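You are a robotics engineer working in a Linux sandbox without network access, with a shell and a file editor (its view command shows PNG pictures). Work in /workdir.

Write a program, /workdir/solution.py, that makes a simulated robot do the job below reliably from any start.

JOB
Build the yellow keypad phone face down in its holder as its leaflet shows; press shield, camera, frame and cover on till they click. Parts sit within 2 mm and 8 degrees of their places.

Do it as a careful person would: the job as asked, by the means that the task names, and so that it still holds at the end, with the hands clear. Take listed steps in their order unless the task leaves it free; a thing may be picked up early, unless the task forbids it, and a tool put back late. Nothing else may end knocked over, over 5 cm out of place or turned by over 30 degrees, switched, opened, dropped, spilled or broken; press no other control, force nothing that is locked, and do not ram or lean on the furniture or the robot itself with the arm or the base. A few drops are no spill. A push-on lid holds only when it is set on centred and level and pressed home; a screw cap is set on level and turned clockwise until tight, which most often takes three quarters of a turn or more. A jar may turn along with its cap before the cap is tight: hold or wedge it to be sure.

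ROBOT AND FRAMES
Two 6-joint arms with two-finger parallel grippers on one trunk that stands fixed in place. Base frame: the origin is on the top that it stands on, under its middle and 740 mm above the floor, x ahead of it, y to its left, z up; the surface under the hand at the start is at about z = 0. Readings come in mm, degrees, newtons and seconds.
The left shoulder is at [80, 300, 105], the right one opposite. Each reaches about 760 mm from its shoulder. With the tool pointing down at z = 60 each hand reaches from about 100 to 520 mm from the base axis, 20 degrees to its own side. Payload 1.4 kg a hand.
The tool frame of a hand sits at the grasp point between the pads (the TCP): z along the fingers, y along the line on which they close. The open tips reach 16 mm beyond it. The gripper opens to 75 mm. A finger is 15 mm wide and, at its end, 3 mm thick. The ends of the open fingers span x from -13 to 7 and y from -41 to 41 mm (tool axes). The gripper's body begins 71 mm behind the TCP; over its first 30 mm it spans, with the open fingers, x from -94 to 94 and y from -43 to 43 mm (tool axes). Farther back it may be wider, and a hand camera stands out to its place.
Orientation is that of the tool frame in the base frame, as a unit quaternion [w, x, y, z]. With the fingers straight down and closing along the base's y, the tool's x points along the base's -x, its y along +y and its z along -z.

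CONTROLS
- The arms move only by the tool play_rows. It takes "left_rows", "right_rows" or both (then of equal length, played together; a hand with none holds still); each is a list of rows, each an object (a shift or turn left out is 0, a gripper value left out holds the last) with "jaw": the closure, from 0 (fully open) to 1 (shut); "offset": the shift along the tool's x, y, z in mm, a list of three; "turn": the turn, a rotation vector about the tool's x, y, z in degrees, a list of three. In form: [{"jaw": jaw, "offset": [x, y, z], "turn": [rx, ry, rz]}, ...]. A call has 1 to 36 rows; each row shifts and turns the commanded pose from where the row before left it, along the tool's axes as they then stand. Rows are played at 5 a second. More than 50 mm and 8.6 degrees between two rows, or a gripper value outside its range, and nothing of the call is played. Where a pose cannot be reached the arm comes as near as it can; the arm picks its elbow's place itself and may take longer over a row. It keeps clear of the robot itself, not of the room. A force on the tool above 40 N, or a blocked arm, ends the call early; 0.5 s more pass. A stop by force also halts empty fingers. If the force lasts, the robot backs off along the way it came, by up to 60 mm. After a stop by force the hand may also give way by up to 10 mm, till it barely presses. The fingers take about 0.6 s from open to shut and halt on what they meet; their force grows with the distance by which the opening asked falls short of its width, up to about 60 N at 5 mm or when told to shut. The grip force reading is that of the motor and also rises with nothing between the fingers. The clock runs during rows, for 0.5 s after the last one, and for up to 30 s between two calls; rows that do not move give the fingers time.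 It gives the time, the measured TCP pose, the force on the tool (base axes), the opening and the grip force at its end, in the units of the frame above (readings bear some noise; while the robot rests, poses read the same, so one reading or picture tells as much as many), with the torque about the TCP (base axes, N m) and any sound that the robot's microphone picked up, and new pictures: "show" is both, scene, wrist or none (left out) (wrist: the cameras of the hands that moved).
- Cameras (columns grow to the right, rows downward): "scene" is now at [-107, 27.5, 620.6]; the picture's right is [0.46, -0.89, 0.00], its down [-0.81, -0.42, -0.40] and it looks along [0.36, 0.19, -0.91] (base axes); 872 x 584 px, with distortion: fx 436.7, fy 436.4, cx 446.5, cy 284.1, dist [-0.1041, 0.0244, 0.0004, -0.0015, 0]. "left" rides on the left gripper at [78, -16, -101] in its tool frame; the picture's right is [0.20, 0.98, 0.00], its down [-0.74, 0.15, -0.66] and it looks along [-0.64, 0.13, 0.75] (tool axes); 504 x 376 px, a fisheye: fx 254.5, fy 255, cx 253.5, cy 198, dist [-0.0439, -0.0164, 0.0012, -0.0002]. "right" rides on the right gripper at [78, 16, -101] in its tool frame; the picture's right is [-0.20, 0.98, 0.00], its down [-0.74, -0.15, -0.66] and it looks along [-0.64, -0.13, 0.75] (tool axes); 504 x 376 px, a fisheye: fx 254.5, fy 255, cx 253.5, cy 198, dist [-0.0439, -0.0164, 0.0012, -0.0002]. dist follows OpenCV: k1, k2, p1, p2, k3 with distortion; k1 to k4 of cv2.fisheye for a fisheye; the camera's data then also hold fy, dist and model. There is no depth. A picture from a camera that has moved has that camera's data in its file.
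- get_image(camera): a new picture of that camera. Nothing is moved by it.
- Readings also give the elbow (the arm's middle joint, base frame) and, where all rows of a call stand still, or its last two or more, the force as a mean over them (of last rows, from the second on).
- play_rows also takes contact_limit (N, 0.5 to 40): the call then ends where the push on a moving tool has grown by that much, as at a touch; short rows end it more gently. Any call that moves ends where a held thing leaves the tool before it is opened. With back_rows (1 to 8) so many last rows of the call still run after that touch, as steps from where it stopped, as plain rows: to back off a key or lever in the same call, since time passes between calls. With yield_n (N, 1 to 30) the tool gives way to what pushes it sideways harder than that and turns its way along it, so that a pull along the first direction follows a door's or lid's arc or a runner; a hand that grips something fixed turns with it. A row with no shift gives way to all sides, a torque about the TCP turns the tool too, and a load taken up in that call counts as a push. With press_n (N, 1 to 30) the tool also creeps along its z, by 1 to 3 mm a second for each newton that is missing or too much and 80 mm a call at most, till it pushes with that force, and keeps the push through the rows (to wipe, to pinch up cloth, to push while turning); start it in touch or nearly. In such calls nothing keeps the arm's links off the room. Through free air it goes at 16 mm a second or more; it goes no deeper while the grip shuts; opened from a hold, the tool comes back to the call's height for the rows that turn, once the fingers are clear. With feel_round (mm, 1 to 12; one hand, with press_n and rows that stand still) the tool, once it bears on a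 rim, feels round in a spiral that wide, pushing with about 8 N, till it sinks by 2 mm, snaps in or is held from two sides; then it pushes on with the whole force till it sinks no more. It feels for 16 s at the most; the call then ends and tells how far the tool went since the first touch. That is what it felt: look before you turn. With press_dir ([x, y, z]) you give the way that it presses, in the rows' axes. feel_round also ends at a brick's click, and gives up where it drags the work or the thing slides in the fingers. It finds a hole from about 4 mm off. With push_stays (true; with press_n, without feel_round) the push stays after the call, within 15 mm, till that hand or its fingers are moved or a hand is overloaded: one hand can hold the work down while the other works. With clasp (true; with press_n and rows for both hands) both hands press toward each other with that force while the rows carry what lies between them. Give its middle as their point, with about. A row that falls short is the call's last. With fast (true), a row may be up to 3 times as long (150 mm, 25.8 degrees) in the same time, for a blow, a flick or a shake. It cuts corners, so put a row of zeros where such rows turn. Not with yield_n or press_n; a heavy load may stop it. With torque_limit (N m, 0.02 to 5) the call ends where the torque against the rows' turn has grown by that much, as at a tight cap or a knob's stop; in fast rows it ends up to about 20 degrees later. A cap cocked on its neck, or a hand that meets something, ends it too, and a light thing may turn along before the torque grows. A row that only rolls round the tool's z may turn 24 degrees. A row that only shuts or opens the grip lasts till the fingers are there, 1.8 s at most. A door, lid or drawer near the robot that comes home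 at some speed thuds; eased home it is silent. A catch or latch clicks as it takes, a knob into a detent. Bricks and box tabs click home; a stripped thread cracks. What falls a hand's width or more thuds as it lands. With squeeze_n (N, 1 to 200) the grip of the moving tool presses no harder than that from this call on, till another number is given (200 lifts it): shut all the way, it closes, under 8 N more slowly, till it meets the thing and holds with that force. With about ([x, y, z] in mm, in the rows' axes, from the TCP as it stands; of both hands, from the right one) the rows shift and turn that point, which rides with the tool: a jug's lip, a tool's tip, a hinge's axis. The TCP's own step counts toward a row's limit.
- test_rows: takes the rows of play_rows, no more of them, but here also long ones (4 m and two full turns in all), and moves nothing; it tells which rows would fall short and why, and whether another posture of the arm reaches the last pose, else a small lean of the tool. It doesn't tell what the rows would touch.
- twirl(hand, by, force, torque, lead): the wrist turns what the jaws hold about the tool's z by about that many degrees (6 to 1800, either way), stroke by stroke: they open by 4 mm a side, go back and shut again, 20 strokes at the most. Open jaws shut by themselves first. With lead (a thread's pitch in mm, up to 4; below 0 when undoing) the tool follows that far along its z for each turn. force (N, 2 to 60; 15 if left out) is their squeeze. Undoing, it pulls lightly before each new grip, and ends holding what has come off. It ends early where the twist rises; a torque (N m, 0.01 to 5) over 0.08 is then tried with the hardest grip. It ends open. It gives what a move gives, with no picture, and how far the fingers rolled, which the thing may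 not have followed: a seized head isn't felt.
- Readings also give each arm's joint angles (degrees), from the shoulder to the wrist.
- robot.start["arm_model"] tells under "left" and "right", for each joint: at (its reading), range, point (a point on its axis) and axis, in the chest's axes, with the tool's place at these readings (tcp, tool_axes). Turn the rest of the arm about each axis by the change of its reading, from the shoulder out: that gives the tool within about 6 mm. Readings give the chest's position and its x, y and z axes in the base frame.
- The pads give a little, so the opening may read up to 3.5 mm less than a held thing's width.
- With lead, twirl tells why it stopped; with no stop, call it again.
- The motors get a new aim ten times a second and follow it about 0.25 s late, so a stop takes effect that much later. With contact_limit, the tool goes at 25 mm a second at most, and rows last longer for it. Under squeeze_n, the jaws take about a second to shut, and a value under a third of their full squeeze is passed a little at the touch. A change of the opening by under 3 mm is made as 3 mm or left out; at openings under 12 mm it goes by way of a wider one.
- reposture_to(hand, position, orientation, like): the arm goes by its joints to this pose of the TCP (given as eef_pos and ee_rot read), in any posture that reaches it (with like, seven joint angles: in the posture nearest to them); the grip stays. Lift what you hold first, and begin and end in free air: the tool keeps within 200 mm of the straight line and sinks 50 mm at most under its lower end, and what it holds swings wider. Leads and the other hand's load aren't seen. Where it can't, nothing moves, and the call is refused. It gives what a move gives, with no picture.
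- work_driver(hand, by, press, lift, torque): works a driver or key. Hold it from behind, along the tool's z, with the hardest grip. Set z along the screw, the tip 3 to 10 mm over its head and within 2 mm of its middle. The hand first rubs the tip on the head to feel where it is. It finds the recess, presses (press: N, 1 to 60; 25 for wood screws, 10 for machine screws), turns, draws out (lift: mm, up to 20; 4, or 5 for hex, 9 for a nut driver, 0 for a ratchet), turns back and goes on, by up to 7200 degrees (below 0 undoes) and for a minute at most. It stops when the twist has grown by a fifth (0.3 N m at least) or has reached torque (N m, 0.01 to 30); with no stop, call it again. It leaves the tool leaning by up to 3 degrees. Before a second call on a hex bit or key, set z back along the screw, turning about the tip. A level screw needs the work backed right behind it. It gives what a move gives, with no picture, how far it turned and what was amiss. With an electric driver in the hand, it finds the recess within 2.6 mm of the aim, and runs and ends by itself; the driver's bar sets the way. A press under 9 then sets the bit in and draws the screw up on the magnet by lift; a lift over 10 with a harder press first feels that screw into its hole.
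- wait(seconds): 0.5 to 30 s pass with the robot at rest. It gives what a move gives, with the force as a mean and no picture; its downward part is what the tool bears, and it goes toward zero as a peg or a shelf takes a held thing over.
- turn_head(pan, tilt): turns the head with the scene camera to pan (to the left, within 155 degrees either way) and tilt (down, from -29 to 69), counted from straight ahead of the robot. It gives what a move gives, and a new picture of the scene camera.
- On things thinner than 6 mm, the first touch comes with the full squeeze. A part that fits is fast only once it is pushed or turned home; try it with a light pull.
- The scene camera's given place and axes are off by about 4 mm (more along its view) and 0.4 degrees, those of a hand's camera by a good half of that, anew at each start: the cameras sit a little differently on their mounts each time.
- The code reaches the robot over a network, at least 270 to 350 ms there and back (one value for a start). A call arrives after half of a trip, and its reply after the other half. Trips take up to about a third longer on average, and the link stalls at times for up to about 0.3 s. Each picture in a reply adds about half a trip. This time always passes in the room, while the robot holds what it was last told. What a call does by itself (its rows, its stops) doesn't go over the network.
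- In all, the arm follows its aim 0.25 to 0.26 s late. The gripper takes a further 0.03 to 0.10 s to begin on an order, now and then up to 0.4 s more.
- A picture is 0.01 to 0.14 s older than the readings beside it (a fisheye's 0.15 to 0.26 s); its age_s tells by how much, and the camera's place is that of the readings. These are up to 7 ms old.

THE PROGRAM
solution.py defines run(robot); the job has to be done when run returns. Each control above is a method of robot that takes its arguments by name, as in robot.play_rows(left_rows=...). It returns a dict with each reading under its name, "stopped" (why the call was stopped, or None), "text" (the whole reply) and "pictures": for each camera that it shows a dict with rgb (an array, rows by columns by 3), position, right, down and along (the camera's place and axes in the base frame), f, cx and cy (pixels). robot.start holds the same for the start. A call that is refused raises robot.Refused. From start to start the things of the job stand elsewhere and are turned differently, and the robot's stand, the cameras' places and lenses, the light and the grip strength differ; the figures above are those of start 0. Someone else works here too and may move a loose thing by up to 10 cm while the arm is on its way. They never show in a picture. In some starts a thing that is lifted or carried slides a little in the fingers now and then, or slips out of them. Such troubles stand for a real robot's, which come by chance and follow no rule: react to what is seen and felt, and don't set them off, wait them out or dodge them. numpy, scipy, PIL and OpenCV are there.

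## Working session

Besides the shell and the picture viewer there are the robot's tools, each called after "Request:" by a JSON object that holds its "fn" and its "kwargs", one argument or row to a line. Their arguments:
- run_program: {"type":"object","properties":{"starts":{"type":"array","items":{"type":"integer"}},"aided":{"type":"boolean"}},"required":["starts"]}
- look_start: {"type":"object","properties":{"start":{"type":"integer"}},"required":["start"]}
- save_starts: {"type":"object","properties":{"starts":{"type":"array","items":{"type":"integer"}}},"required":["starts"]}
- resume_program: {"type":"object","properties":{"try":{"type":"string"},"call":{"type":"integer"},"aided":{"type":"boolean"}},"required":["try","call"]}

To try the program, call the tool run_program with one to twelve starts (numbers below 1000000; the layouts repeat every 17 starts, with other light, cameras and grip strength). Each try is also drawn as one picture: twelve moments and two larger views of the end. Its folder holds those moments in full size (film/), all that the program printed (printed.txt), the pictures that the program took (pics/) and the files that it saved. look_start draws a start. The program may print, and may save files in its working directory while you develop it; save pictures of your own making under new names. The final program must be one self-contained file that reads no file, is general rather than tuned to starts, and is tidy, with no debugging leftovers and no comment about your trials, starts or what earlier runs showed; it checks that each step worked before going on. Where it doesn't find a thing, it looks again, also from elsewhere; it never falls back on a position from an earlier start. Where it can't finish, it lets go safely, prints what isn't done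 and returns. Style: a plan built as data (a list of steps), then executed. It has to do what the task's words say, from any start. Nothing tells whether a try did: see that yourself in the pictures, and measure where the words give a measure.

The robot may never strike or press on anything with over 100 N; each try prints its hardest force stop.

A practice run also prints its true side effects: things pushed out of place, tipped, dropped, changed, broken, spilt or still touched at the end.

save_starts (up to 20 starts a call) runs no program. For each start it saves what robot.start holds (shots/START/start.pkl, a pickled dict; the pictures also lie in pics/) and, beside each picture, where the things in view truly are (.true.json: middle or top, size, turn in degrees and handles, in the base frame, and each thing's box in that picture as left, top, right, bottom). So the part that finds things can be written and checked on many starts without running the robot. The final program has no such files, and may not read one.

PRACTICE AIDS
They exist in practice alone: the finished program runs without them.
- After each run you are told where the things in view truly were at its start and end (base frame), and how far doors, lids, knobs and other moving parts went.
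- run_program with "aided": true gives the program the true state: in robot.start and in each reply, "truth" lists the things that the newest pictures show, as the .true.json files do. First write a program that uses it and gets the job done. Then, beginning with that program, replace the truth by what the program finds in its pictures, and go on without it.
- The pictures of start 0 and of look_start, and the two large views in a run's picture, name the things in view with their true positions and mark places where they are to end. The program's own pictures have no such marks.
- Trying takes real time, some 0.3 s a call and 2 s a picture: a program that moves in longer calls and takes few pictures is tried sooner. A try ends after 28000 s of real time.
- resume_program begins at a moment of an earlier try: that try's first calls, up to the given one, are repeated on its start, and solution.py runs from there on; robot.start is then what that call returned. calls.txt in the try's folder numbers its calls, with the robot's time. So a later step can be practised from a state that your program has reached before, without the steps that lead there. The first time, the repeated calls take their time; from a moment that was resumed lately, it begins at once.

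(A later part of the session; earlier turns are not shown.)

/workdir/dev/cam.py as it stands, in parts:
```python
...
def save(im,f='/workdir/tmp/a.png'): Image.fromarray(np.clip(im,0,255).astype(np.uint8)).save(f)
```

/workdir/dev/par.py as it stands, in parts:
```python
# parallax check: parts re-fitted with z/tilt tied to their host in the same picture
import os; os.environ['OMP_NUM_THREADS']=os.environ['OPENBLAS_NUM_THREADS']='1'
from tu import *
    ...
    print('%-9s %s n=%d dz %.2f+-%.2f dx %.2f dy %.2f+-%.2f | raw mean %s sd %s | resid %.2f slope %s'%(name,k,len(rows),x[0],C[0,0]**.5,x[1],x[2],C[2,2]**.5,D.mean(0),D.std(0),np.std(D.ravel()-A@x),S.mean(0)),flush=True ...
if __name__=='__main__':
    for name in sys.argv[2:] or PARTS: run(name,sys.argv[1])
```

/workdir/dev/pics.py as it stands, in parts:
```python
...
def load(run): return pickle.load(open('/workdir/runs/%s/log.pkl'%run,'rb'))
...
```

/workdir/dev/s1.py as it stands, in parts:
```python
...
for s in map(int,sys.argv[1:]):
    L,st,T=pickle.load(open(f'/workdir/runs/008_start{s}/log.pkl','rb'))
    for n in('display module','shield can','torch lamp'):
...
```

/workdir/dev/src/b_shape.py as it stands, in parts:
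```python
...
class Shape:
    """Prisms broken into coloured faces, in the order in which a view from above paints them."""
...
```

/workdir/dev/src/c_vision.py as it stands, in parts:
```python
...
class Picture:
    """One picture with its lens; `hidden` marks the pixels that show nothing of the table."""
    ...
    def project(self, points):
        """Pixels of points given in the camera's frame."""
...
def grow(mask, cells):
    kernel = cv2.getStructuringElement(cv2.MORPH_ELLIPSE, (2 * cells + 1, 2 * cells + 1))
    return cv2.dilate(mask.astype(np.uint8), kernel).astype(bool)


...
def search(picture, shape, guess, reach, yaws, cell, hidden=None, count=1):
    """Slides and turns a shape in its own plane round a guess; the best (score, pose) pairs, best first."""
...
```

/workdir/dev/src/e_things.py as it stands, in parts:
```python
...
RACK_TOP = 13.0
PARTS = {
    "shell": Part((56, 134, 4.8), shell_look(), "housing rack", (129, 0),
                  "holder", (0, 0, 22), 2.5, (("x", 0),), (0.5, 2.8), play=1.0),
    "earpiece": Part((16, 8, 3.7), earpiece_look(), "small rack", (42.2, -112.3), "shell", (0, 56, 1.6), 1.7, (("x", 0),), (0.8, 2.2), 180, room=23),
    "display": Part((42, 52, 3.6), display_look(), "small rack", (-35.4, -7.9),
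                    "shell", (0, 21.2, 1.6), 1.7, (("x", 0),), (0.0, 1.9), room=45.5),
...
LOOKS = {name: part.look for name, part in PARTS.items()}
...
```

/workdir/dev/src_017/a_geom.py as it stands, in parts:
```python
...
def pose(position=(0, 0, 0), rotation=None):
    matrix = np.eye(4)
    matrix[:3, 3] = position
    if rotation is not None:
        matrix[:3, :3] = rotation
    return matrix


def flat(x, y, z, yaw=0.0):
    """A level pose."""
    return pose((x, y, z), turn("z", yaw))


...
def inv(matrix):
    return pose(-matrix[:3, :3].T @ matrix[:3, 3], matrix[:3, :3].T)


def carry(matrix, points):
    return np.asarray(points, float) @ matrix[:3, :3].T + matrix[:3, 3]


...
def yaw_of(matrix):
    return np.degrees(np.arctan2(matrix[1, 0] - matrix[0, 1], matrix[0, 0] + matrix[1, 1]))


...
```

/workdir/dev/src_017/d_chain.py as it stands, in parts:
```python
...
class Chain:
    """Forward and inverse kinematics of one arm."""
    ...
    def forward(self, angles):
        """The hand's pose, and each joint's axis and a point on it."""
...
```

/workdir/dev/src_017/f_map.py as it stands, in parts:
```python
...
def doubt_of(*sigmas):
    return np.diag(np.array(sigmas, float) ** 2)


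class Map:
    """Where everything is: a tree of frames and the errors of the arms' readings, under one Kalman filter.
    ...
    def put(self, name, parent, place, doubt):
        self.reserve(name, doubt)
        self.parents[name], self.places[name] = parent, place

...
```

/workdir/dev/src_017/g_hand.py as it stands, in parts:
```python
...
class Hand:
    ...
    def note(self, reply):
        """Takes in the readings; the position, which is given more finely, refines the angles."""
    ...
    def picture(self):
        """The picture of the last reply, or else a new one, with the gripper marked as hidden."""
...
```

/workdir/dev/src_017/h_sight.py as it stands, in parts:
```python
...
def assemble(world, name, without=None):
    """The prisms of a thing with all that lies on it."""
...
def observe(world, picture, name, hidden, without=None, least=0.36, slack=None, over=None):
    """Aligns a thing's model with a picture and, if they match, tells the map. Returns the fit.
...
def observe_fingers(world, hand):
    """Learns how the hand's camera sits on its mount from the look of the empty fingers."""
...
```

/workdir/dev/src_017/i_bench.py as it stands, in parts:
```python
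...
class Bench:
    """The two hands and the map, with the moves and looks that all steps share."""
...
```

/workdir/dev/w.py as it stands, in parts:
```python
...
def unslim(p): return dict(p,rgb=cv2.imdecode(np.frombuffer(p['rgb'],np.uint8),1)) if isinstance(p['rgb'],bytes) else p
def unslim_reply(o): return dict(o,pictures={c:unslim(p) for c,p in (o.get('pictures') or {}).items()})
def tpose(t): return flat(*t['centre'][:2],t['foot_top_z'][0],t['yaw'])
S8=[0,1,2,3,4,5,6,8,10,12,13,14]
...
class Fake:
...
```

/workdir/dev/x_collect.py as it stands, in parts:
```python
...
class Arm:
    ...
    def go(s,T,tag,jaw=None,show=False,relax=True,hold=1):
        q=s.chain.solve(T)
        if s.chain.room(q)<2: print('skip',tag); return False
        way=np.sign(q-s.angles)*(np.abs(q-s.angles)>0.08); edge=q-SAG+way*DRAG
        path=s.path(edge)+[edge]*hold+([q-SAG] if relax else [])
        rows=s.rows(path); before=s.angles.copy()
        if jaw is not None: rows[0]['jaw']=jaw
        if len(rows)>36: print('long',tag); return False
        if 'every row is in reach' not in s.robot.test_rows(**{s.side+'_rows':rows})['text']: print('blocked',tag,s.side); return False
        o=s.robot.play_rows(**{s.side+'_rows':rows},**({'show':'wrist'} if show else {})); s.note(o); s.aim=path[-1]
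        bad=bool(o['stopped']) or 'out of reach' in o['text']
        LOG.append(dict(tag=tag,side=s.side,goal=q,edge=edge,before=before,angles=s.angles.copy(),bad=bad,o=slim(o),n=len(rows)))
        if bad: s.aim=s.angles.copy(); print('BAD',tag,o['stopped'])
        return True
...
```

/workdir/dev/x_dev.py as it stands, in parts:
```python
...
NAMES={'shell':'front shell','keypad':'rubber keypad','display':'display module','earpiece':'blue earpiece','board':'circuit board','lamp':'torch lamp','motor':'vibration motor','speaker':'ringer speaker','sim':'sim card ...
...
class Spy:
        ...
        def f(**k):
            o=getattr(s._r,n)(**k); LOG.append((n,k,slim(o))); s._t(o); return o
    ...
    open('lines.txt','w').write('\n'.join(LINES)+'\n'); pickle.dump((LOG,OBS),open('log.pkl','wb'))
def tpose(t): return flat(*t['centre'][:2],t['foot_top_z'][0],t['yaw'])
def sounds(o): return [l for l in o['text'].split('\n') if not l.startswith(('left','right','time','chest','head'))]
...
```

Request:
{"fn": "run_program", "kwargs": {
  "starts": [0,1,3],
  "aided": true
}}

```text
start 0: the program ran to its end; ended at 116 s after 332 calls; force stops 0; side effects: none; picture: runs/018_start0/film.png
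truly, at the start (base frame, mm): front shell middle [295.0, 276.0, 18.0], turned -74.0 degrees; rubber keypad middle [273.0, 41.0, 16.0], turned -87.0 degrees; display module middle [162.0, 165.0, 2.0], turned -85.0 degrees; blue earpiece middle [255.0, -37.0, 15.0], turned -87.0 degrees; circuit board middle [271.0, 359.0, 15.0], turned -74.0 degrees; torch lamp middle [457.0, -27.0, 8.0], turned 88.0 degrees; vibration motor middle [405.0, -29.0, 16.0], turned -87.0 degrees; ringer speaker middle [445.0, -27.0, 15.0], turned -87.0 degrees; sim card middle [483.0, -25.0, 13.0], turned -87.0 degrees; green battery middle [441.0, 50.0, 16.0], turned -87.0 degrees; shield can middle [425.0, 242.0, 2.0], turned -6.0 degrees; square camera middle [330.0, -33.0, 15.0], turned -87.0 degrees; inner frame middle [247.0, 442.0, 18.0], turned -74.0 degrees; battery cover middle [222.0, 524.0, 17.0], turned -74.0 degrees; screen bracket middle [425.0, -264.0, 9.0], turned -90.0 degrees; dimmer knob middle [365.0, -242.0, 9.0], turned -90.0 degrees
truly, at the end (base frame, mm): front shell middle [295.0, 276.0, 18.0], turned -74.0 degrees; rubber keypad middle [273.0, 41.0, 16.0], turned -87.0 degrees; display module middle [162.0, 165.0, 2.0], turned -85.0 degrees; blue earpiece middle [255.0, -37.0, 15.0], turned -87.0 degrees; circuit board middle [271.0, 359.0, 15.0], turned -74.0 degrees; torch lamp middle [457.0, -27.0, 8.0], turned 88.0 degrees; vibration motor middle [405.0, -29.0, 16.0], turned -87.0 degrees; ringer speaker middle [445.0, -27.0, 15.0], turned -87.0 degrees; sim card middle [483.0, -25.0, 13.0], turned -87.0 degrees; green battery middle [441.0, 50.0, 16.0], turned -87.0 degrees; shield can middle [425.0, 242.0, 2.0], turned -6.0 degrees; square camera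 middle [330.0, -33.0, 15.0], turned -87.0 degrees; inner frame middle [247.0, 442.0, 18.0], turned -74.0 degrees; battery cover middle [222.0, 524.0, 17.0], turned -74.0 degrees; microscope base middle [330.0, -470.0, 20.0], turned -90.0 degrees; housing rack middle [259.0, 400.0, 7.0], turned -74.0 degrees

start 1: the program ran to its end; ended at 116 s after 332 calls; force stops 0; side effects: none; picture: runs/018_start1/film.png
truly, at the start (base frame, mm): front shell middle [387.0, 94.0, 18.0], turned -84.0 degrees; rubber keypad middle [184.0, -143.0, 16.0], turned -94.0 degrees; display module middle [455.0, -30.0, 6.0], turned -140.0 degrees; blue earpiece middle [156.0, -218.0, 15.0], turned -94.0 degrees; circuit board middle [378.0, 179.0, 15.0], turned -84.0 degrees; torch lamp middle [347.0, -212.0, 8.0], turned -12.0 degrees; vibration motor middle [306.0, -228.0, 16.0], turned -94.0 degrees; ringer speaker middle [346.0, -231.0, 15.0], turned -94.0 degrees; sim card middle [384.0, -233.0, 13.0], turned -94.0 degrees; green battery middle [351.0, -154.0, 16.0], turned -94.0 degrees; shield can middle [230.0, 27.0, 2.0], turned 141.0 degrees; square camera middle [231.0, -223.0, 15.0], turned -94.0 degrees; inner frame middle [369.0, 265.0, 18.0], turned -84.0 degrees; battery cover middle [361.0, 351.0, 17.0], turned -84.0 degrees; zoom lens middle [330.0, -372.0, 48.0], turned -90.0 degrees; housing rack middle [374.0, 222.0, 7.0], turned -84.0 degrees
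truly, at the end (base frame, mm): front shell middle [387.0, 94.0, 18.0], turned -84.0 degrees; rubber keypad middle [184.0, -143.0, 16.0], turned -94.0 degrees; display module middle [455.0, -30.0, 6.0], turned -140.0 degrees; blue earpiece middle [156.0, -218.0, 15.0], turned -94.0 degrees; circuit board middle [378.0, 179.0, 15.0], turned -84.0 degrees; torch lamp middle [347.0, -212.0, 8.0], turned -12.0 degrees; vibration motor middle [306.0, -228.0, 16.0], turned -94.0 degrees; ringer speaker middle [346.0, -231.0, 15.0], turned -94.0 degrees; sim card middle [384.0, -233.0, 13.0], turned -94.0 degrees; green battery middle [351.0, -154.0, 16.0], turned -94.0 degrees; shield can middle [230.0, 27.0, 2.0], turned 141.0 degrees; square camera middle [231.0, -223.0, 15.0], turned -94.0 degrees; inner frame middle [369.0, 265.0, 18.0], turned -84.0 degrees; battery cover middle [361.0, 351.0, 17.0], turned -84.0 degrees; housing rack middle [374.0, 222.0, 7.0], turned -84.0 degrees; spacer tube middle [305.0, -442.0, 23.0], turned -90.0 degrees

start 3: the program ran to its end; ended at 136 s after 332 calls; force stops 0; side effects: none; picture: runs/018_start3/film.png
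truly, at the start (base frame, mm): front shell middle [370.0, -18.0, 18.0], turned -88.0 degrees; rubber keypad middle [277.0, -243.0, 16.0], turned -91.0 degrees; display module middle [182.0, -55.0, 2.0], turned -36.0 degrees; blue earpiece middle [254.0, -319.0, 15.0], turned -91.0 degrees; circuit board middle [367.0, 68.0, 15.0], turned -88.0 degrees; torch lamp middle [205.0, -221.0, 2.0], turned -97.0 degrees; vibration motor middle [404.0, -321.0, 16.0], turned -91.0 degrees; ringer speaker middle [444.0, -322.0, 15.0], turned -91.0 degrees; sim card middle [482.0, -322.0, 13.0], turned -91.0 degrees; green battery middle [445.0, -245.0, 16.0], turned -91.0 degrees; shield can middle [211.0, -121.0, 2.0], turned -55.0 degrees; square camera middle [329.0, -320.0, 15.0], turned -91.0 degrees; inner frame middle [365.0, 154.0, 18.0], turned -88.0 degrees; battery cover middle [362.0, 240.0, 17.0], turned -88.0 degrees; small parts rack middle [367.0, -279.0, 7.0], turned -91.0 degrees; sim tray packet middle [305.0, 375.0, 14.0], turned -15.0 degrees
truly, at the end (base frame, mm): front shell middle [370.0, -18.0, 18.0], turned -88.0 degrees; rubber keypad middle [277.0, -243.0, 16.0], turned -91.0 degrees; display module middle [182.0, -55.0, 2.0], turned -36.0 degrees; blue earpiece middle [254.0, -319.0, 15.0], turned -91.0 degrees; circuit board middle [367.0, 68.0, 15.0], turned -88.0 degrees; torch lamp middle [205.0, -221.0, 2.0], turned -97.0 degrees; vibration motor middle [404.0, -321.0, 16.0], turned -91.0 degrees; ringer speaker middle [444.0, -322.0, 15.0], turned -91.0 degrees; sim card middle [482.0, -322.0, 13.0], turned -91.0 degrees; green battery middle [445.0, -245.0, 16.0], turned -91.0 degrees; shield can middle [211.0, -121.0, 2.0], turned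 -55.0 degrees; square camera middle [329.0, -320.0, 15.0], turned -91.0 degrees; inner frame middle [365.0, 154.0, 18.0], turned -88.0 degrees; battery cover middle [362.0, 240.0, 17.0], turned -88.0 degrees; housing rack middle [366.0, 111.0, 7.0], turned -88.0 degrees; microscope camera middle [245.0, -470.0, 21.0], turned -90.0 degrees
```

```bash
cd /workdir/dev; cat > r2.py <<'E'
from w import *
import collections,re
D=sum([pickle.load(open(f'/workdir/runs/018_start{s}/self.pkl','rb')) for s in(0,1,3)],[])
c=collections.Counter(re.sub(r'[-\d.]+','N',t)[:330] for _,_,t in D)
for k,v in c.most_common(8): print(v,k)
print([t for _,_,t in D if 'every row' not in t][0])
E
python r2.py; grep -v -i warn b1.log | grep -v "return (low" | cut -c1-400 | tail -n +4
```

```text
679 every row is in reach
102 left hand would fall short: row N (row N: the arm would meet the robot's body; short by N mm and N degrees; no clear posture reaches the last pose from here; it does with the tool turned by [N, N, N] degrees about the base axes)
61 left hand would fall short: row N, N (row N: the arm would meet the robot's body; short by N mm and N degrees; no clear posture reaches the last pose from here)
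57 left hand would fall short: row N, N (row N: the arm would meet the robot's body; short by N mm and N degrees; no clear posture reaches the last pose from here; it does with the tool turned by [N, N, N] degrees about the base axes)
44 left hand would fall short: row N (row N: the arm would meet the robot's body; short by N mm and N degrees; no clear posture reaches the last pose from here)
31 left hand would fall short: row N, N, N (row N: the arm would meet the robot's body; short by N mm and N degrees; no clear posture reaches the last pose from here)
7 left hand would fall short: row N, N, N (row N: the arm would meet the robot's body; short by N mm and N degrees; no clear posture reaches the last pose from here; it does with the tool turned by [N, N, N] degrees about the base axes)
4 left hand would fall short: row N, N, N, N (row N: the arm would meet the robot's body; short by N mm and N degrees; no clear posture reaches the last pose from here)
left hand would fall short: row 6 (row 6: the arm would meet the robot's body; short by 28.0 mm and 12.0 degrees; no clear posture reaches the last pose from here; it does with the tool turned by [-1.0, 15.0, 0.0] degrees about the base axes)
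2 378s holder 0.83 shell 0.75 earpiece 0.84 display 0.83 keypad 0.91 board 0.73 camera 0.81 shield 0.89 motor 0.82 sim 0.76 speaker 0.90 cover 0.83 frame 0.69 battery 0.81 small rack 0.81 battery@r 0.83 earpiece@r 0.88 keypad@r 0.92 camera@r 0.91 motor@r 0.85 sim@r 0.90 speaker@r 0.91 housing rack 0.85 shell@r 0.79 board@r 0.77 frame@r 0.73 cover@r 0.76
```

```bash
cd /workdir/dev; cat > r2.py <<'E'
from w import *
from scipy.optimize import minimize
D=sum([pickle.load(open(f'/workdir/runs/018_start{s}/self.pkl','rb')) for s in(0,1,3)],[])
st=unslim_reply(pickle.load(open('/workdir/runs/008_start0/log.pkl','rb'))[1]); c=Chain(st,'left')
bad=np.array(['every row' not in t for _,_,t in D]); F=[c.forward(q) for _,q,_ in D]
Hs=np.array([f[0] for f in F]); P=np.array([f[2] for f in F])
def seg(p,a,b):
    d=(b-a)[:,None]; t=np.clip(((p-a[:,None])*d).sum(-1)/(d*d).sum(-1),0,1); return np.linalg.norm(p-a[:,None]-t[...,None]*d,axis=-1)
def gap(x):
    pts=np.array([(-x[0],-16,x[1]),(x[2],x[3],x[4]),(x[2],-x[3],x[4]),(0,0,x[5])]); r=np.array([x[6],x[7],x[7],x[8]])
    p=np.einsum('nij,kj->nki',Hs[:,:3,:3],pts)+Hs[:,None,:3,3]
    return (np.minimum(seg(p,P[:,1],P[:,2]),seg(p,P[:,0]*(1,1,0),P[:,0]*(1,1,0)+(0,0,100))-x[9])-r).min(1)
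def loss(x): return np.logaddexp(0,np.where(bad,1,-1)*gap(x)/3).sum()
x=np.array([78,119,10,50,100,200,70,50,70,0.]); print(loss(x),((gap(x)<0)!=bad).sum())
for _ in range(3): x=minimize(loss,x,method='Powell').x
g=gap(x); print(x,loss(x),((g<0)!=bad).sum(),np.sort(g[bad])[-12:],np.sort(g[~bad])[:12])
for pt in ((-78,-16,119),(-78,-16,135),(-70,-16,135)):
  p=np.einsum('nij,kj->nki',Hs[:,:3,:3],np.array([pt,(0,0,140)],float))+Hs[:,None,:3,3]
  d=np.minimum(seg(p,P[:,1],P[:,2]),seg(p,P[:,0]*(1,1,0),P[:,1])).min(1); print(pt,np.sort(d[bad])[-8:],np.sort(d[~bad])[:8],[(t,(d[~bad]<t).sum(),(d[bad]>t).sum()) for t in(70,80,90,100)])
E
python r2.py
```

```text
617.8604393144763 111
[ 60.85 236.73  18.74  20.74  83.35 200.   113.85  87.98  70.     5.02] 343.7809105182752 83 [21.39 22.65 24.12 25.92 27.06 28.04 28.78 31.09 35.19 38.21 44.86 49.51] [-28.23 -25.08 -22.77 -18.62 -14.1  -12.63 -11.75 -10.58 -10.24  -9.3   -8.79  -8.62]
(-78, -16, 119) [129.   133.32 133.59 143.2  143.48 144.69 146.47 156.85] [52.13 52.77 55.41 56.74 59.45 60.43 63.07 64.08] [(70, np.int64(28), np.int64(149)), (80, np.int64(71), np.int64(121)), (90, np.int64(112), np.int64(90)), (100, np.int64(167), np.int64(65))]
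(-78, -16, 135) [128.22 133.19 133.32 143.2  143.48 144.88 148.39 154.09] [59.25 59.78 59.99 60.13 66.61 67.46 67.57 67.8 ] [(70, np.int64(13), np.int64(151)), (80, np.int64(54), np.int64(124)), (90, np.int64(92), np.int64(91)), (100, np.int64(153), np.int64(68))]
(-70, -16, 135) [130.23 133.32 137.13 140.69 143.48 147.44 148.3  155.93] [63.47 63.91 66.11 66.7  70.17 70.21 70.52 70.59] [(70, np.int64(4), np.int64(155)), (80, np.int64(33), np.int64(123)), (90, np.int64(79), np.int64(92)), (100, np.int64(126), np.int64(69))]
```

```bash
cd /workdir/dev; cat >> r2.py <<'E'
Q=np.array([q for _,q,_ in D]); T=np.array([t for t,_,_ in D]); r=np.hypot(T[:,0,3]-60,T[:,1,3]-300); b=np.degrees(np.arctan2(T[:,1,3]-300,T[:,0,3]-60))
im=np.full((900,1500,3),255,np.uint8)
def plot(k,x,y,name):
    ox,oy=500*(k%3),450*(k//3); X=(x-x.min())/np.ptp(x)*440+30+ox; Y=420-(y-y.min())/np.ptp(y)*390+oy
    for a,bb,f in zip(X,Y,bad): cv2.circle(im,(int(a),int(bb)),3,(255,0,0) if f else (0,0,255),-1)
    cv2.putText(im,'%s x %.0f..%.0f y %.0f..%.0f'%(name,x.min(),x.max(),y.min(),y.max()),(ox+10,oy+18),0,.5,(0,0,0),1)
plot(0,Q[:,1],Q[:,2],'j2 j3'); plot(1,Q[:,2],Q[:,3],'j3 j4'); plot(2,r,b,'r b')
for k,pt in enumerate([(-78,-16,119),(0,0,100),(0,0,200)]):
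    p=np.einsum('nij,j->ni',Hs[:,:3,:3],np.array(pt,float))+Hs[:,:3,3]; plot(3+k,np.hypot(p[:,0]-60,p[:,1]-300),p[:,2],str(pt))
save(im)
E
python r2.py >/dev/null
```

```text
(no output)
```

View /workdir/tmp/a.png

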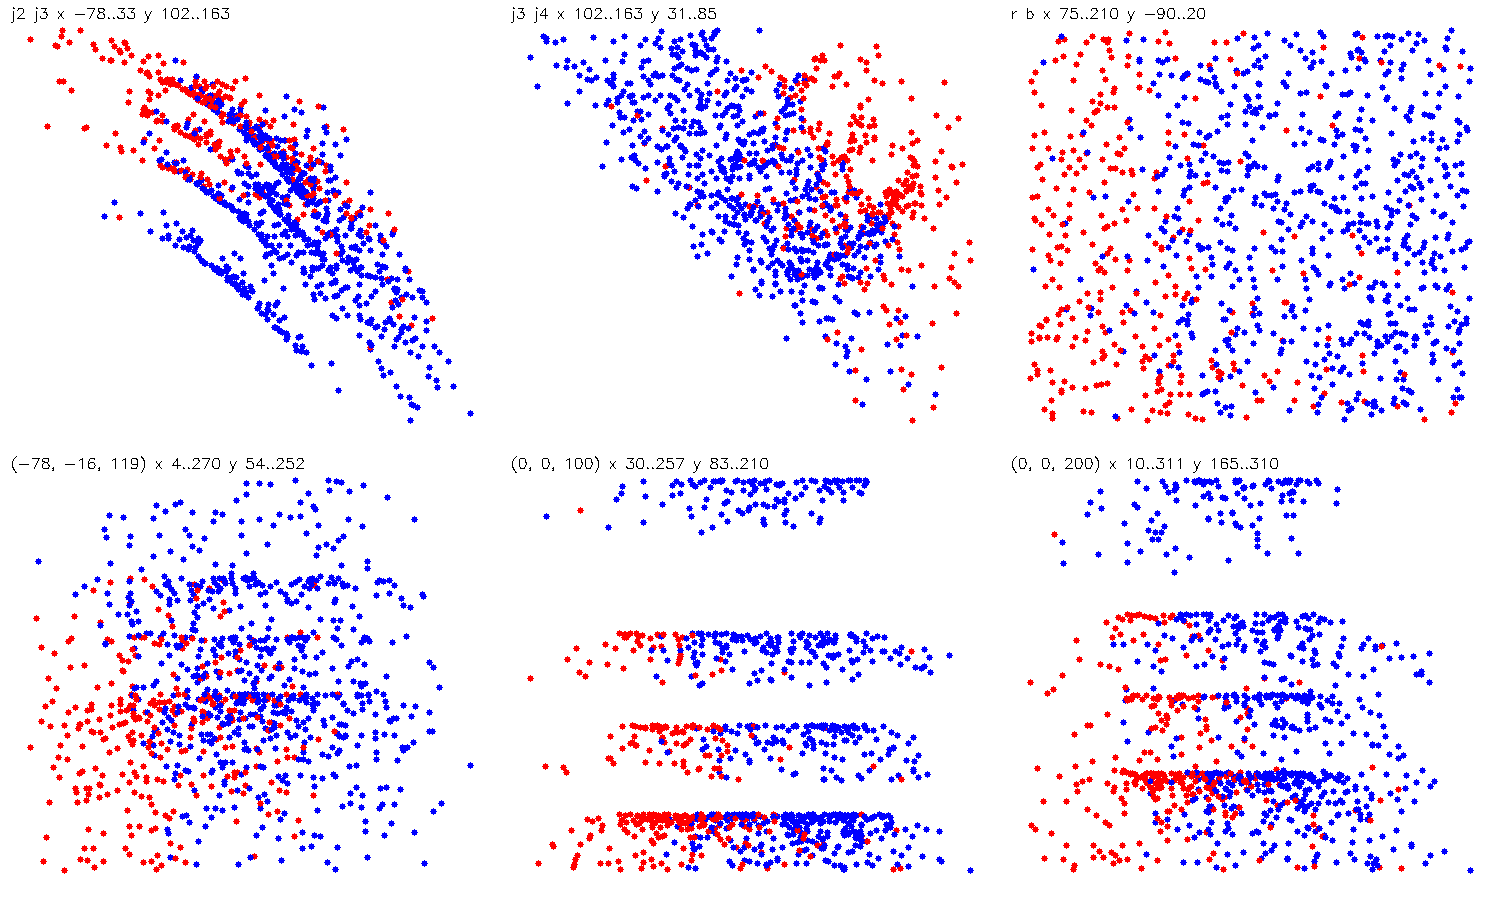

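```bash
cd /workdir/dev; cat > rp.py <<'E'
# replay of the run-008 survey pictures into a map
import os; os.environ['OMP_NUM_THREADS']=os.environ['OPENBLAS_NUM_THREADS']='1'
from w import *
cv2.setNumThreads(1)
def say(*a): pass
import w; w.say=say
def build(s):
    L,st,T=pickle.load(open(f'/workdir/runs/008_start{s}/log.pkl','rb')); B=Bench(Fake(unslim_reply(st))); W=B.world
    for h in B.hands: observe_fingers(W,h)
    sc=[Picture(unslim(l['o']['pictures']['scene']),'scene') for l in L if l['tag']=='scene']; p=sc[0]
    W.put('scene',None,p.read,doubt_of(4,4,5,.4,.4,.4))
    for name in('holder','housing rack','small rack'): W.put(name,None,flat(340,0,0,-90),doubt_of(10,10,.2,.05,.05,4))
    for n,part in PARTS.items():
        if n not in('display','shield','lamp'): W.put(n,part.rack,flat(*part.slot,RACK_TOP),doubt_of(.4,.4,.1,.2,.2,.7))
    for name in('holder','housing rack','small rack'):
        r=search(p,Shape(assemble(W,name)),W.pose(name,'scene'),420,np.arange(-24,25,4) if name!='holder' else [-4,0,4],3.0,count=2)
        t=W.pose('scene')@r[0][1]; W.put(name,None,flat(*t[:2,3],0,yaw_of(t)),doubt_of(10,10,.2,.05,.05,3)); observe(W,p,name,p.hidden,least=0.35)
    out=[]
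    for l in L:
        if 'pictures' not in l['o'] or not l['o']['pictures']: continue
        if l['tag']=='scene':
            p=Picture(unslim(l['o']['pictures']['scene']),'scene'); W.put('scene',None,p.read,doubt_of(4,4,5,.4,.4,.4)); hid=p.hidden; p.fingers=0*hid
        else:
            h=B.hands[l['side']=='right']; h.note(unslim_reply(l['o'])); p=h.picture(); hid=grow(p.fingers,2).astype(np.uint8)
        if l['tag'] not in('scene','survey','display module','shield can','torch lamp'): continue
        for r in('holder','housing rack','small rack'): observe(W,p,r,hid)
        tr={t['name']:t for t in l['o'].get('truth') or []}
        import copy
        out.append(dict(tag=l['tag'],pic=l['o']['pictures'][l['side']],camera=p.camera,fingers=np.packbits(p.fingers),hidden=np.packbits(p.hidden),cam=W.pose(p.camera),snap=(dict(W.parents),dict(W.places)),truth=tr,hand=None if l['tag']=='scene' else h.place))
    pickle.dump(out,open(f'db/survey{s}.pkl','wb'))
if __name__=='__main__':
    for s in S8: t=time.time(); build(s); print(s,time.time()-t,flush=True)
E
python rp.py 2>&1 | tail -15;  grep -v -i warn b1.log | grep -v "return (low" | cut -c1-400 | tail -n +5
```

```text
0 17.540791273117065
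1 15.928884744644165
2 13.69063687324524
3 16.524842739105225
4 19.224628686904907
5 15.724411487579346
6 13.948524951934814
8 14.627416610717773
10 17.88087248802185
12 16.084256410598755
13 14.198660373687744
14 13.831060886383057
3 367s holder 0.83 shell 0.76 earpiece 0.85 display 0.83 keypad 0.91 board 0.74 camera 0.83 shield 0.91 motor 0.87 sim 0.81 speaker 0.91 cover 0.84 frame 0.72 battery 0.82 small rack 0.81 battery@r 0.84 earpiece@r 0.90 keypad@r 0.92 camera@r 0.92 motor@r 0.88 sim@r 0.90 speaker@r 0.93 housing rack 0.86 shell@r 0.79 board@r 0.77 frame@r 0.74 cover@r 0.75
```

```bash
cd /workdir/dev; cat > f1.py <<'E'
# offline test of the wide search: rank and score of the true place
from rp import *
import sys, multiprocessing as mp
def world_of(e):
    W=Map()
    for n,p in e['snap'][0].items():
        if n in LOOKS: W.put(n,p,e['snap'][1][n],1e-4*np.eye(6))
    W.put(e['camera'],None,e['cam'],doubt_of(.5,.5,.5,.1,.1,.1)); return W
def pic_of(e):
    p=Picture(unslim(e['pic']),e['camera']); u=lambda b:np.unpackbits(b)[:p.hidden.size].reshape(p.hidden.shape); p.hidden=u(e['hidden']); p.fingers=u(e['fingers']); return p
def job(s):
    out=[]
    for e in pickle.load(open(f'db/survey{s}.pkl','rb')):
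        if e['tag'] not in('scene','survey'): continue
        p=pic_of(e); W=world_of(e); hid=grow(p.fingers,2).astype(np.uint8)
        for n in('display','shield','lamp'):
            t=e['truth'].get(NAMES[n])
            if not t: continue
            if e['tag']=='scene': centre,reach=np.array([320,W.pose('holder')[1,3]]),340
            else: centre,reach=carry(e['hand'],(0,0,0))[:2],120
            d=np.array(t['centre'][:2])-centre
            if np.abs(d).max()>reach-10: continue
            px=p.project(carry(inv(e['cam']),t['centre'])).round().astype(int)
            if not(0<=px[0]<p.rgb.shape[1] and 0<=px[1]<p.rgb.shape[0]) or (hid|p.hidden)[px[1],px[0]]: continue
            shape=Shape(LOOKS[n]); pixel=np.linalg.norm(e['cam'][:3,3]-(*centre,0))/p.focal[0]; rad=np.hypot(*shape.high[:2]); cell=max(pixel*K,rad/16)
            t0=time.time(); r=search(p,shape,inv(e['cam'])@flat(*centre,2),reach,np.arange(0,PARTS[n].same,min(30,np.degrees(3*cell/rad))),cell,hid,12)
            dist=[np.linalg.norm((e['cam']@T)[:2,3]-t['centre'][:2]) for _,T in r]; k=[i for i,x in enumerate(dist) if x<12+rad/3]
            out.append('%d %-6s %-7s tilt %2d z %d rank %s score %.2f other %.2f  d %s %.1fs'%(s,e['tag'],n,t['tilt'],t['foot_top_z'][0],k[0] if k else '--',r[k[0]][0] if k else 0,max(x[0] for i,x in enumerate(r) if i not in k),d.round(),time.time()-t0))
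    return out
K=0.8
if __name__=='__main__':
    R=sum(map(job,S8),[])
    for n in('display','shield','lamp'): print('\n'.join(sorted([r for r in R if n in r],key=lambda r:r.split()[1])))
E
python f1.py
```

```text
0 scene  display tilt  0 z 0 rank 0 score 0.55 other 0.54  d [-158.   -5.] 1.2s
0 scene  display tilt  0 z 0 rank 0 score 0.62 other 0.52  d [-158.   -5.] 1.2s
1 scene  display tilt 12 z 0 rank 0 score 0.53 other 0.46  d [135.  -3.] 1.2s
1 scene  display tilt 12 z 0 rank 0 score 0.57 other 0.51  d [135.  -3.] 1.3s
2 scene  display tilt 23 z 0 rank 1 score 0.47 other 0.52  d [ 180. -188.] 1.4s
2 scene  display tilt 23 z 0 rank 1 score 0.48 other 0.51  d [ 180. -188.] 1.4s
3 scene  display tilt  0 z 0 rank 0 score 0.80 other 0.53  d [-138.   80.] 1.2s
3 scene  display tilt  0 z 0 rank 0 score 0.79 other 0.54  d [-138.   80.] 1.3s
4 scene  display tilt  6 z 0 rank 1 score 0.47 other 0.49  d [-185. -177.] 1.2s
4 scene  display tilt  6 z 0 rank 1 score 0.52 other 0.55  d [-185. -177.] 1.3s
5 scene  display tilt  0 z 0 rank 0 score 0.75 other 0.49  d [-195.  -53.] 1.3s
5 scene  display tilt  0 z 0 rank 0 score 0.74 other 0.50  d [-195.  -54.] 1.4s
6 scene  display tilt  0 z 0 rank 0 score 0.64 other 0.40  d [-198.  -53.] 1.2s
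6 scene  display tilt  0 z 0 rank 0 score 0.62 other 0.41  d [-198.  -53.] 1.2s
8 scene  display tilt 12 z 6 rank 0 score 0.52 other 0.46  d [  54. -134.] 1.3s
8 scene  display tilt 12 z 6 rank 0 score 0.57 other 0.42  d [  54. -134.] 1.4s
10 scene  display tilt  0 z 0 rank 0 score 0.68 other 0.46  d [-164.   92.] 1.2s
10 scene  display tilt  0 z 0 rank 0 score 0.64 other 0.48  d [-164.   91.] 1.4s
12 scene  display tilt  0 z 0 rank 0 score 0.59 other 0.47  d [  94. -269.] 1.3s
12 scene  display tilt  0 z 0 rank 0 score 0.54 other 0.47  d [  94. -268.] 1.4s
13 scene  display tilt  0 z 0 rank 0 score 0.54 other 0.46  d [146. 122.] 1.5s
13 scene  display tilt  0 z 0 rank 0 score 0.55 other 0.46  d [146. 121.] 1.4s
14 scene  display tilt  0 z 0 rank 0 score 0.67 other 0.48  d [ 87. 157.] 1.5s
14 scene  display tilt  0 z 0 rank 0 score 0.66 other 0.49  d [ 87. 158.] 1.5s
0 survey display tilt  0 z 0 rank 0 score 0.51 other 0.50  d [-49.  84.] 0.2s
1 survey display tilt 12 z 0 rank 0 score 0.47 other 0.36  d [55. 62.] 0.3s
2 survey display tilt 23 z 0 rank 0 score 0.35 other 0.29  d [102.  71.] 0.3s
8 survey display tilt 12 z 6 rank 0 score 0.55 other 0.36  d [-25.  37.] 0.2s
10 survey display tilt  0 z 0 rank 0 score 0.70 other 0.33  d [-59. -66.] 0.2s
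12 survey display tilt  0 z 0 rank 0 score 0.68 other 0.43  d [  13. -100.] 0.3s
13 survey display tilt  0 z 0 rank 0 score 0.69 other 0.40  d [ 69. -10.] 0.3s
14 survey display tilt  0 z 0 rank 0 score 0.65 other 0.35  d [  9. -56.] 0.4s
0 scene  shield  tilt  0 z 0 rank -- score 0.00 other 0.69  d [105.  72.] 0.8s
0 scene  shield  tilt  0 z 0 rank -- score 0.00 other 0.66  d [105.  72.] 0.8s
1 scene  shield  tilt  0 z 0 rank 0 score 0.64 other 0.59  d [-90.  54.] 1.2s
1 scene  shield  tilt  0 z 0 rank 2 score 0.62 other 0.70  d [-90.  54.] 1.2s
2 scene  shield  tilt  0 z 0 rank 4 score 0.52 other 0.62  d [-202. -152.] 0.6s
2 scene  shield  tilt  0 z 0 rank 10 score 0.48 other 0.65  d [-202. -152.] 0.5s
3 scene  shield  tilt  0 z 0 rank -- score 0.00 other 0.71  d [-109.   14.] 1.0s
3 scene  shield  tilt  0 z 0 rank -- score 0.00 other 0.68  d [-109.   14.] 1.2s
4 scene  shield  tilt  0 z 0 rank -- score 0.00 other 0.74  d [163. -93.] 1.1s
4 scene  shield  tilt  0 z 0 rank -- score 0.00 other 0.79  d [163. -93.] 1.1s
5 scene  shield  tilt  0 z 6 rank 6 score 0.52 other 0.67  d [ -68. -188.] 0.9s
5 scene  shield  tilt  0 z 6 rank 5 score 0.53 other 0.65  d [ -68. -189.] 0.9s
6 scene  shield  tilt  0 z 6 rank -- score 0.00 other 0.53  d [ 163. -201.] 1.0s
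6 scene  shield  tilt  0 z 6 rank -- score 0.00 other 0.49  d [ 163. -201.] 1.0s
8 scene  shield  tilt 30 z 4 rank -- score 0.00 other 0.55  d [ 151. -225.] 1.5s
8 scene  shield  tilt 30 z 4 rank -- score 0.00 other 0.56  d [ 151. -225.] 1.3s
10 scene  shield  tilt  0 z 0 rank 2 score 0.58 other 0.60  d [-198.  -85.] 0.9s
10 scene  shield  tilt  0 z 0 rank 2 score 0.58 other 0.60  d [-198.  -86.] 0.9s
12 scene  shield  tilt  0 z 0 rank 0 score 0.59 other 0.57  d [125.  41.] 1.3s
12 scene  shield  tilt  0 z 0 rank 2 score 0.58 other 0.60  d [125.  42.] 1.3s
13 scene  shield  tilt  0 z 0 rank -- score 0.00 other 0.57  d [  86. -285.] 1.1s
13 scene  shield  tilt  0 z 0 rank 9 score 0.46 other 0.60  d [  86. -286.] 1.4s
14 scene  shield  tilt  0 z 0 rank 3 score 0.56 other 0.59  d [  96. -253.] 1.3s
14 scene  shield  tilt  0 z 0 rank 6 score 0.51 other 0.65  d [  96. -252.] 1.2s
0 survey shield  tilt  0 z 0 rank 0 score 0.64 other 0.40  d [ 27. -58.] 0.5s
1 survey shield  tilt  0 z 0 rank 0 score 0.48 other 0.33  d [ 25. -34.] 0.5s
2 survey shield  tilt  0 z 0 rank 9 score 0.33 other 0.35  d [-89. -58.] 0.4s
4 survey shield  tilt  0 z 0 rank 0 score 0.62 other 0.41  d [ 82. -27.] 0.5s
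5 survey shield  tilt  0 z 6 rank 0 score 0.58 other 0.45  d [36. 61.] 0.4s
6 survey shield  tilt  0 z 6 rank 1 score 0.44 other 0.46  d [ 85. -34.] 0.6s
8 survey shield  tilt 30 z 4 rank 8 score 0.33 other 0.42  d [ 72. -54.] 0.5s
10 survey shield  tilt  0 z 0 rank 0 score 0.53 other 0.36  d [-81.  19.] 0.5s
12 survey shield  tilt  0 z 0 rank 0 score 0.62 other 0.43  d [48. -3.] 0.5s
13 survey shield  tilt  0 z 0 rank 0 score 0.64 other 0.34  d [ 11. -29.] 0.6s
14 survey shield  tilt  0 z 0 rank 0 score 0.63 other 0.43  d [ 13. -78.] 0.5s
0 scene  lamp    tilt  0 z 6 rank -- score 0.00 other 0.44  d [ 137. -197.] 0.2s
0 scene  lamp    tilt  0 z 6 rank -- score 0.00 other 0.43  d [ 137. -197.] 0.2s
1 scene  lamp    tilt  0 z 6 rank 2 score 0.45 other 0.46  d [  27. -185.] 0.3s
1 scene  lamp    tilt  0 z 6 rank 5 score 0.40 other 0.44  d [  27. -185.] 0.3s
2 scene  lamp    tilt  0 z 0 rank -- score 0.00 other 0.41  d [192.  84.] 0.2s
2 scene  lamp    tilt  0 z 0 rank 11 score 0.37 other 0.43  d [192.  84.] 0.2s
3 scene  lamp    tilt  0 z 0 rank 7 score 0.39 other 0.42  d [-115.  -86.] 0.2s
3 scene  lamp    tilt  0 z 0 rank 9 score 0.38 other 0.41  d [-115.  -86.] 0.2s
4 scene  lamp    tilt  0 z 0 rank -- score 0.00 other 0.40  d [165.   7.] 0.3s
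4 scene  lamp    tilt  0 z 0 rank -- score 0.00 other 0.41  d [165.   7.] 0.4s
5 scene  lamp    tilt  0 z 0 rank 3 score 0.42 other 0.44  d [-131. -217.] 0.3s
6 scene  lamp    tilt  0 z 6 rank 0 score 0.45 other 0.43  d [ 88. 140.] 0.3s
6 scene  lamp    tilt  0 z 6 rank 0 score 0.43 other 0.43  d [ 88. 140.] 0.3s
8 scene  lamp    tilt  0 z 0 rank 0 score 0.51 other 0.50  d [169.   9.] 0.3s
8 scene  lamp    tilt  0 z 0 rank 0 score 0.48 other 0.45  d [169.   9.] 0.3s
10 scene  lamp    tilt  0 z 6 rank 2 score 0.39 other 0.42  d [ -92. -228.] 0.2s
10 scene  lamp    tilt  0 z 6 rank -- score 0.00 other 0.38  d [ -92. -229.] 0.2s
12 scene  lamp    tilt  0 z 0 rank 3 score 0.46 other 0.46  d [-151.   20.] 0.4s
12 scene  lamp    tilt  0 z 0 rank 1 score 0.47 other 0.48  d [-151.   21.] 0.3s
13 scene  lamp    tilt  0 z 6 rank 0 score 0.50 other 0.42  d [ -30. -148.] 0.3s
13 scene  lamp    tilt  0 z 6 rank 0 score 0.52 other 0.45  d [ -30. -149.] 0.3s
1 survey lamp    tilt  0 z 6 rank 0 score 0.64 other 0.41  d [-52.  90.] 0.2s
3 survey lamp    tilt  0 z 0 rank 0 score 0.60 other 0.39  d [ -9. 109.] 0.2s
4 survey lamp    tilt  0 z 0 rank 0 score 0.66 other 0.42  d [84. 73.] 0.2s
5 survey lamp    tilt  0 z 0 rank 0 score 0.67 other 0.43  d [-27.  32.] 0.2s
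6 survey lamp    tilt  0 z 6 rank 0 score 0.65 other 0.47  d [ 13. -72.] 0.2s
6 survey lamp    tilt  0 z 6 rank 0 score 0.66 other 0.46  d [  7. 101.] 0.2s
8 survey lamp    tilt  0 z 0 rank 0 score 0.62 other 0.36  d [ 91. -47.] 0.1s
13 survey lamp    tilt  0 z 6 rank 0 score 0.47 other 0.38  d [ 91. -56.] 0.2s
14 survey lamp    tilt 90 z 0 rank -- score 0.00 other 0.49  d [ 36. -48.] 0.2s
```

```bash
cd /workdir/dev; sleep 200; grep -v -i warn b1.log | grep -v "return (low" | cut -c1-700 | tail -n +6
```

```text
4 414s holder 0.83 shell 0.76 earpiece 0.84 display 0.83 keypad 0.91 board 0.75 camera 0.84 shield 0.93 motor 0.89 sim 0.84 speaker 0.91 cover 0.85 frame 0.72 battery 0.82 small rack 0.81 battery@r 0.84 earpiece@r 0.90 keypad@r 0.93 camera@r 0.92 motor@r 0.88 sim@r 0.90 speaker@r 0.93 housing rack 0.86 shell@r 0.79 board@r 0.77 frame@r 0.75 cover@r 0.76
5 72s holder 0.83 shell 0.76 earpiece 0.84 display 0.83 keypad 0.91 board 0.75 camera 0.84 shield 0.93 motor 0.89 sim 0.84 speaker 0.91 cover 0.85 frame 0.73 battery 0.82 small rack 0.81 battery@r 0.84 earpiece@r 0.90 keypad@r 0.93 camera@r 0.92 motor@r 0.88 sim@r 0.90 speaker@r 0.93 housing rack 0.86 shell@r 0.79 board@r 0.77 frame@r 0.76 cover@r 0.76
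shell seat [ 0.   -0.01 22.06] slot [129.24   0.27] 
earpiece seat [ 0.06 55.85  1.6 ] slot [  42.07 -111.79] 
display seat [ 0.08 21.15  1.66] slot [-35.4  -7.9] 
keypad seat [  0.08 -31.93   0.18] slot [-35.2 -90.1] 
board seat [ 0.07 -0.11  6.16] slot [42.99  0.34] 
camera seat [-0.07 53.2   1.16] slot [ 42.1  -36.75] proud 1.03
shield seat [ 7.04 33.18  1.19] slot [ 42.2 -76.2] proud 1.32
motor seat [-15.97  33.08   1.13] slot [42.11 38.48] 
lamp seat [-16.   53.2   1.1] slot [42.2  0.3] 
sim seat [-0.   -9.99  1.11] slot [ 42.18 116.59] 
speaker seat [  1.97 -52.01   1.11] slot [42.2 78.6] 
frame seat [-0.04 -0.09  4.31] slot [-43.43   0.14] proud 0.91
battery seat [ 0.03 -9.02  4.88] slot [-35.12  78.58] 
cover seat [-0.05 -0.04  4.97] slot [-129.36    0.23] proud 1.23
shell 131.5>131.3 6.6>6.4 40.9>41.2 42.8>43.1 17.1>16.3 0.6>1.3 5.4>5.1 0.3>0.5 7.7>7.5 6.2>5.9 1.6>1.3 1.4>1.1 2.5>2.8 9.2>8.6
earpiece 8.0>7.7
display 3.6>4.1 11.2>10.9
keypad 5.4>5.8 0.6>2.2
board 15.7>15.9 0.2>0.6 53.3>53.0 57.1>56.8 2.0>2.2 1.4>1.6 3.1>3.5
camera 3.8>4.3 9.0>8.7 9.0>8.8 0.3>0.5 4.8>4.5
shield 4.0>4.5 26.0>25.8 18.0>17.7 3.3>3.7
motor 4.3>4.9 7.0>6.4 15.0>14.5 0.6>0.9 0.7>0.4
lamp 
sim 0.7>1.4
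speaker 4.0>4.5 4.9>5.4 7.1>6.9 22.0>21.3 15.0>14.4 0.6>1.0
frame 57.9>57.5 8.8>8.3 8.1>7.8 56.0>56.4 0.3>0.7 17.2>18.0 8.2>7.8 4.8>5.3 4.9>5.2 9.2>8.7 10.5>10.1 6.1>6.3
battery 5.2>5.5 38.0>37.7 56.0>55.8 0.5>1.2
cover 0.3>0.6
holder 58.2>59.3 135.7>136.7 20.8>21.2 20.4>20.9 3.1>2.6 25.9>26.2 17.5>17.2 4.4>4.7 2.6>3.6 8.0>8.3 4.7>5.8
housing rack 160.0>159.5
small rack 136.0>135.5 0.3>1.0
```

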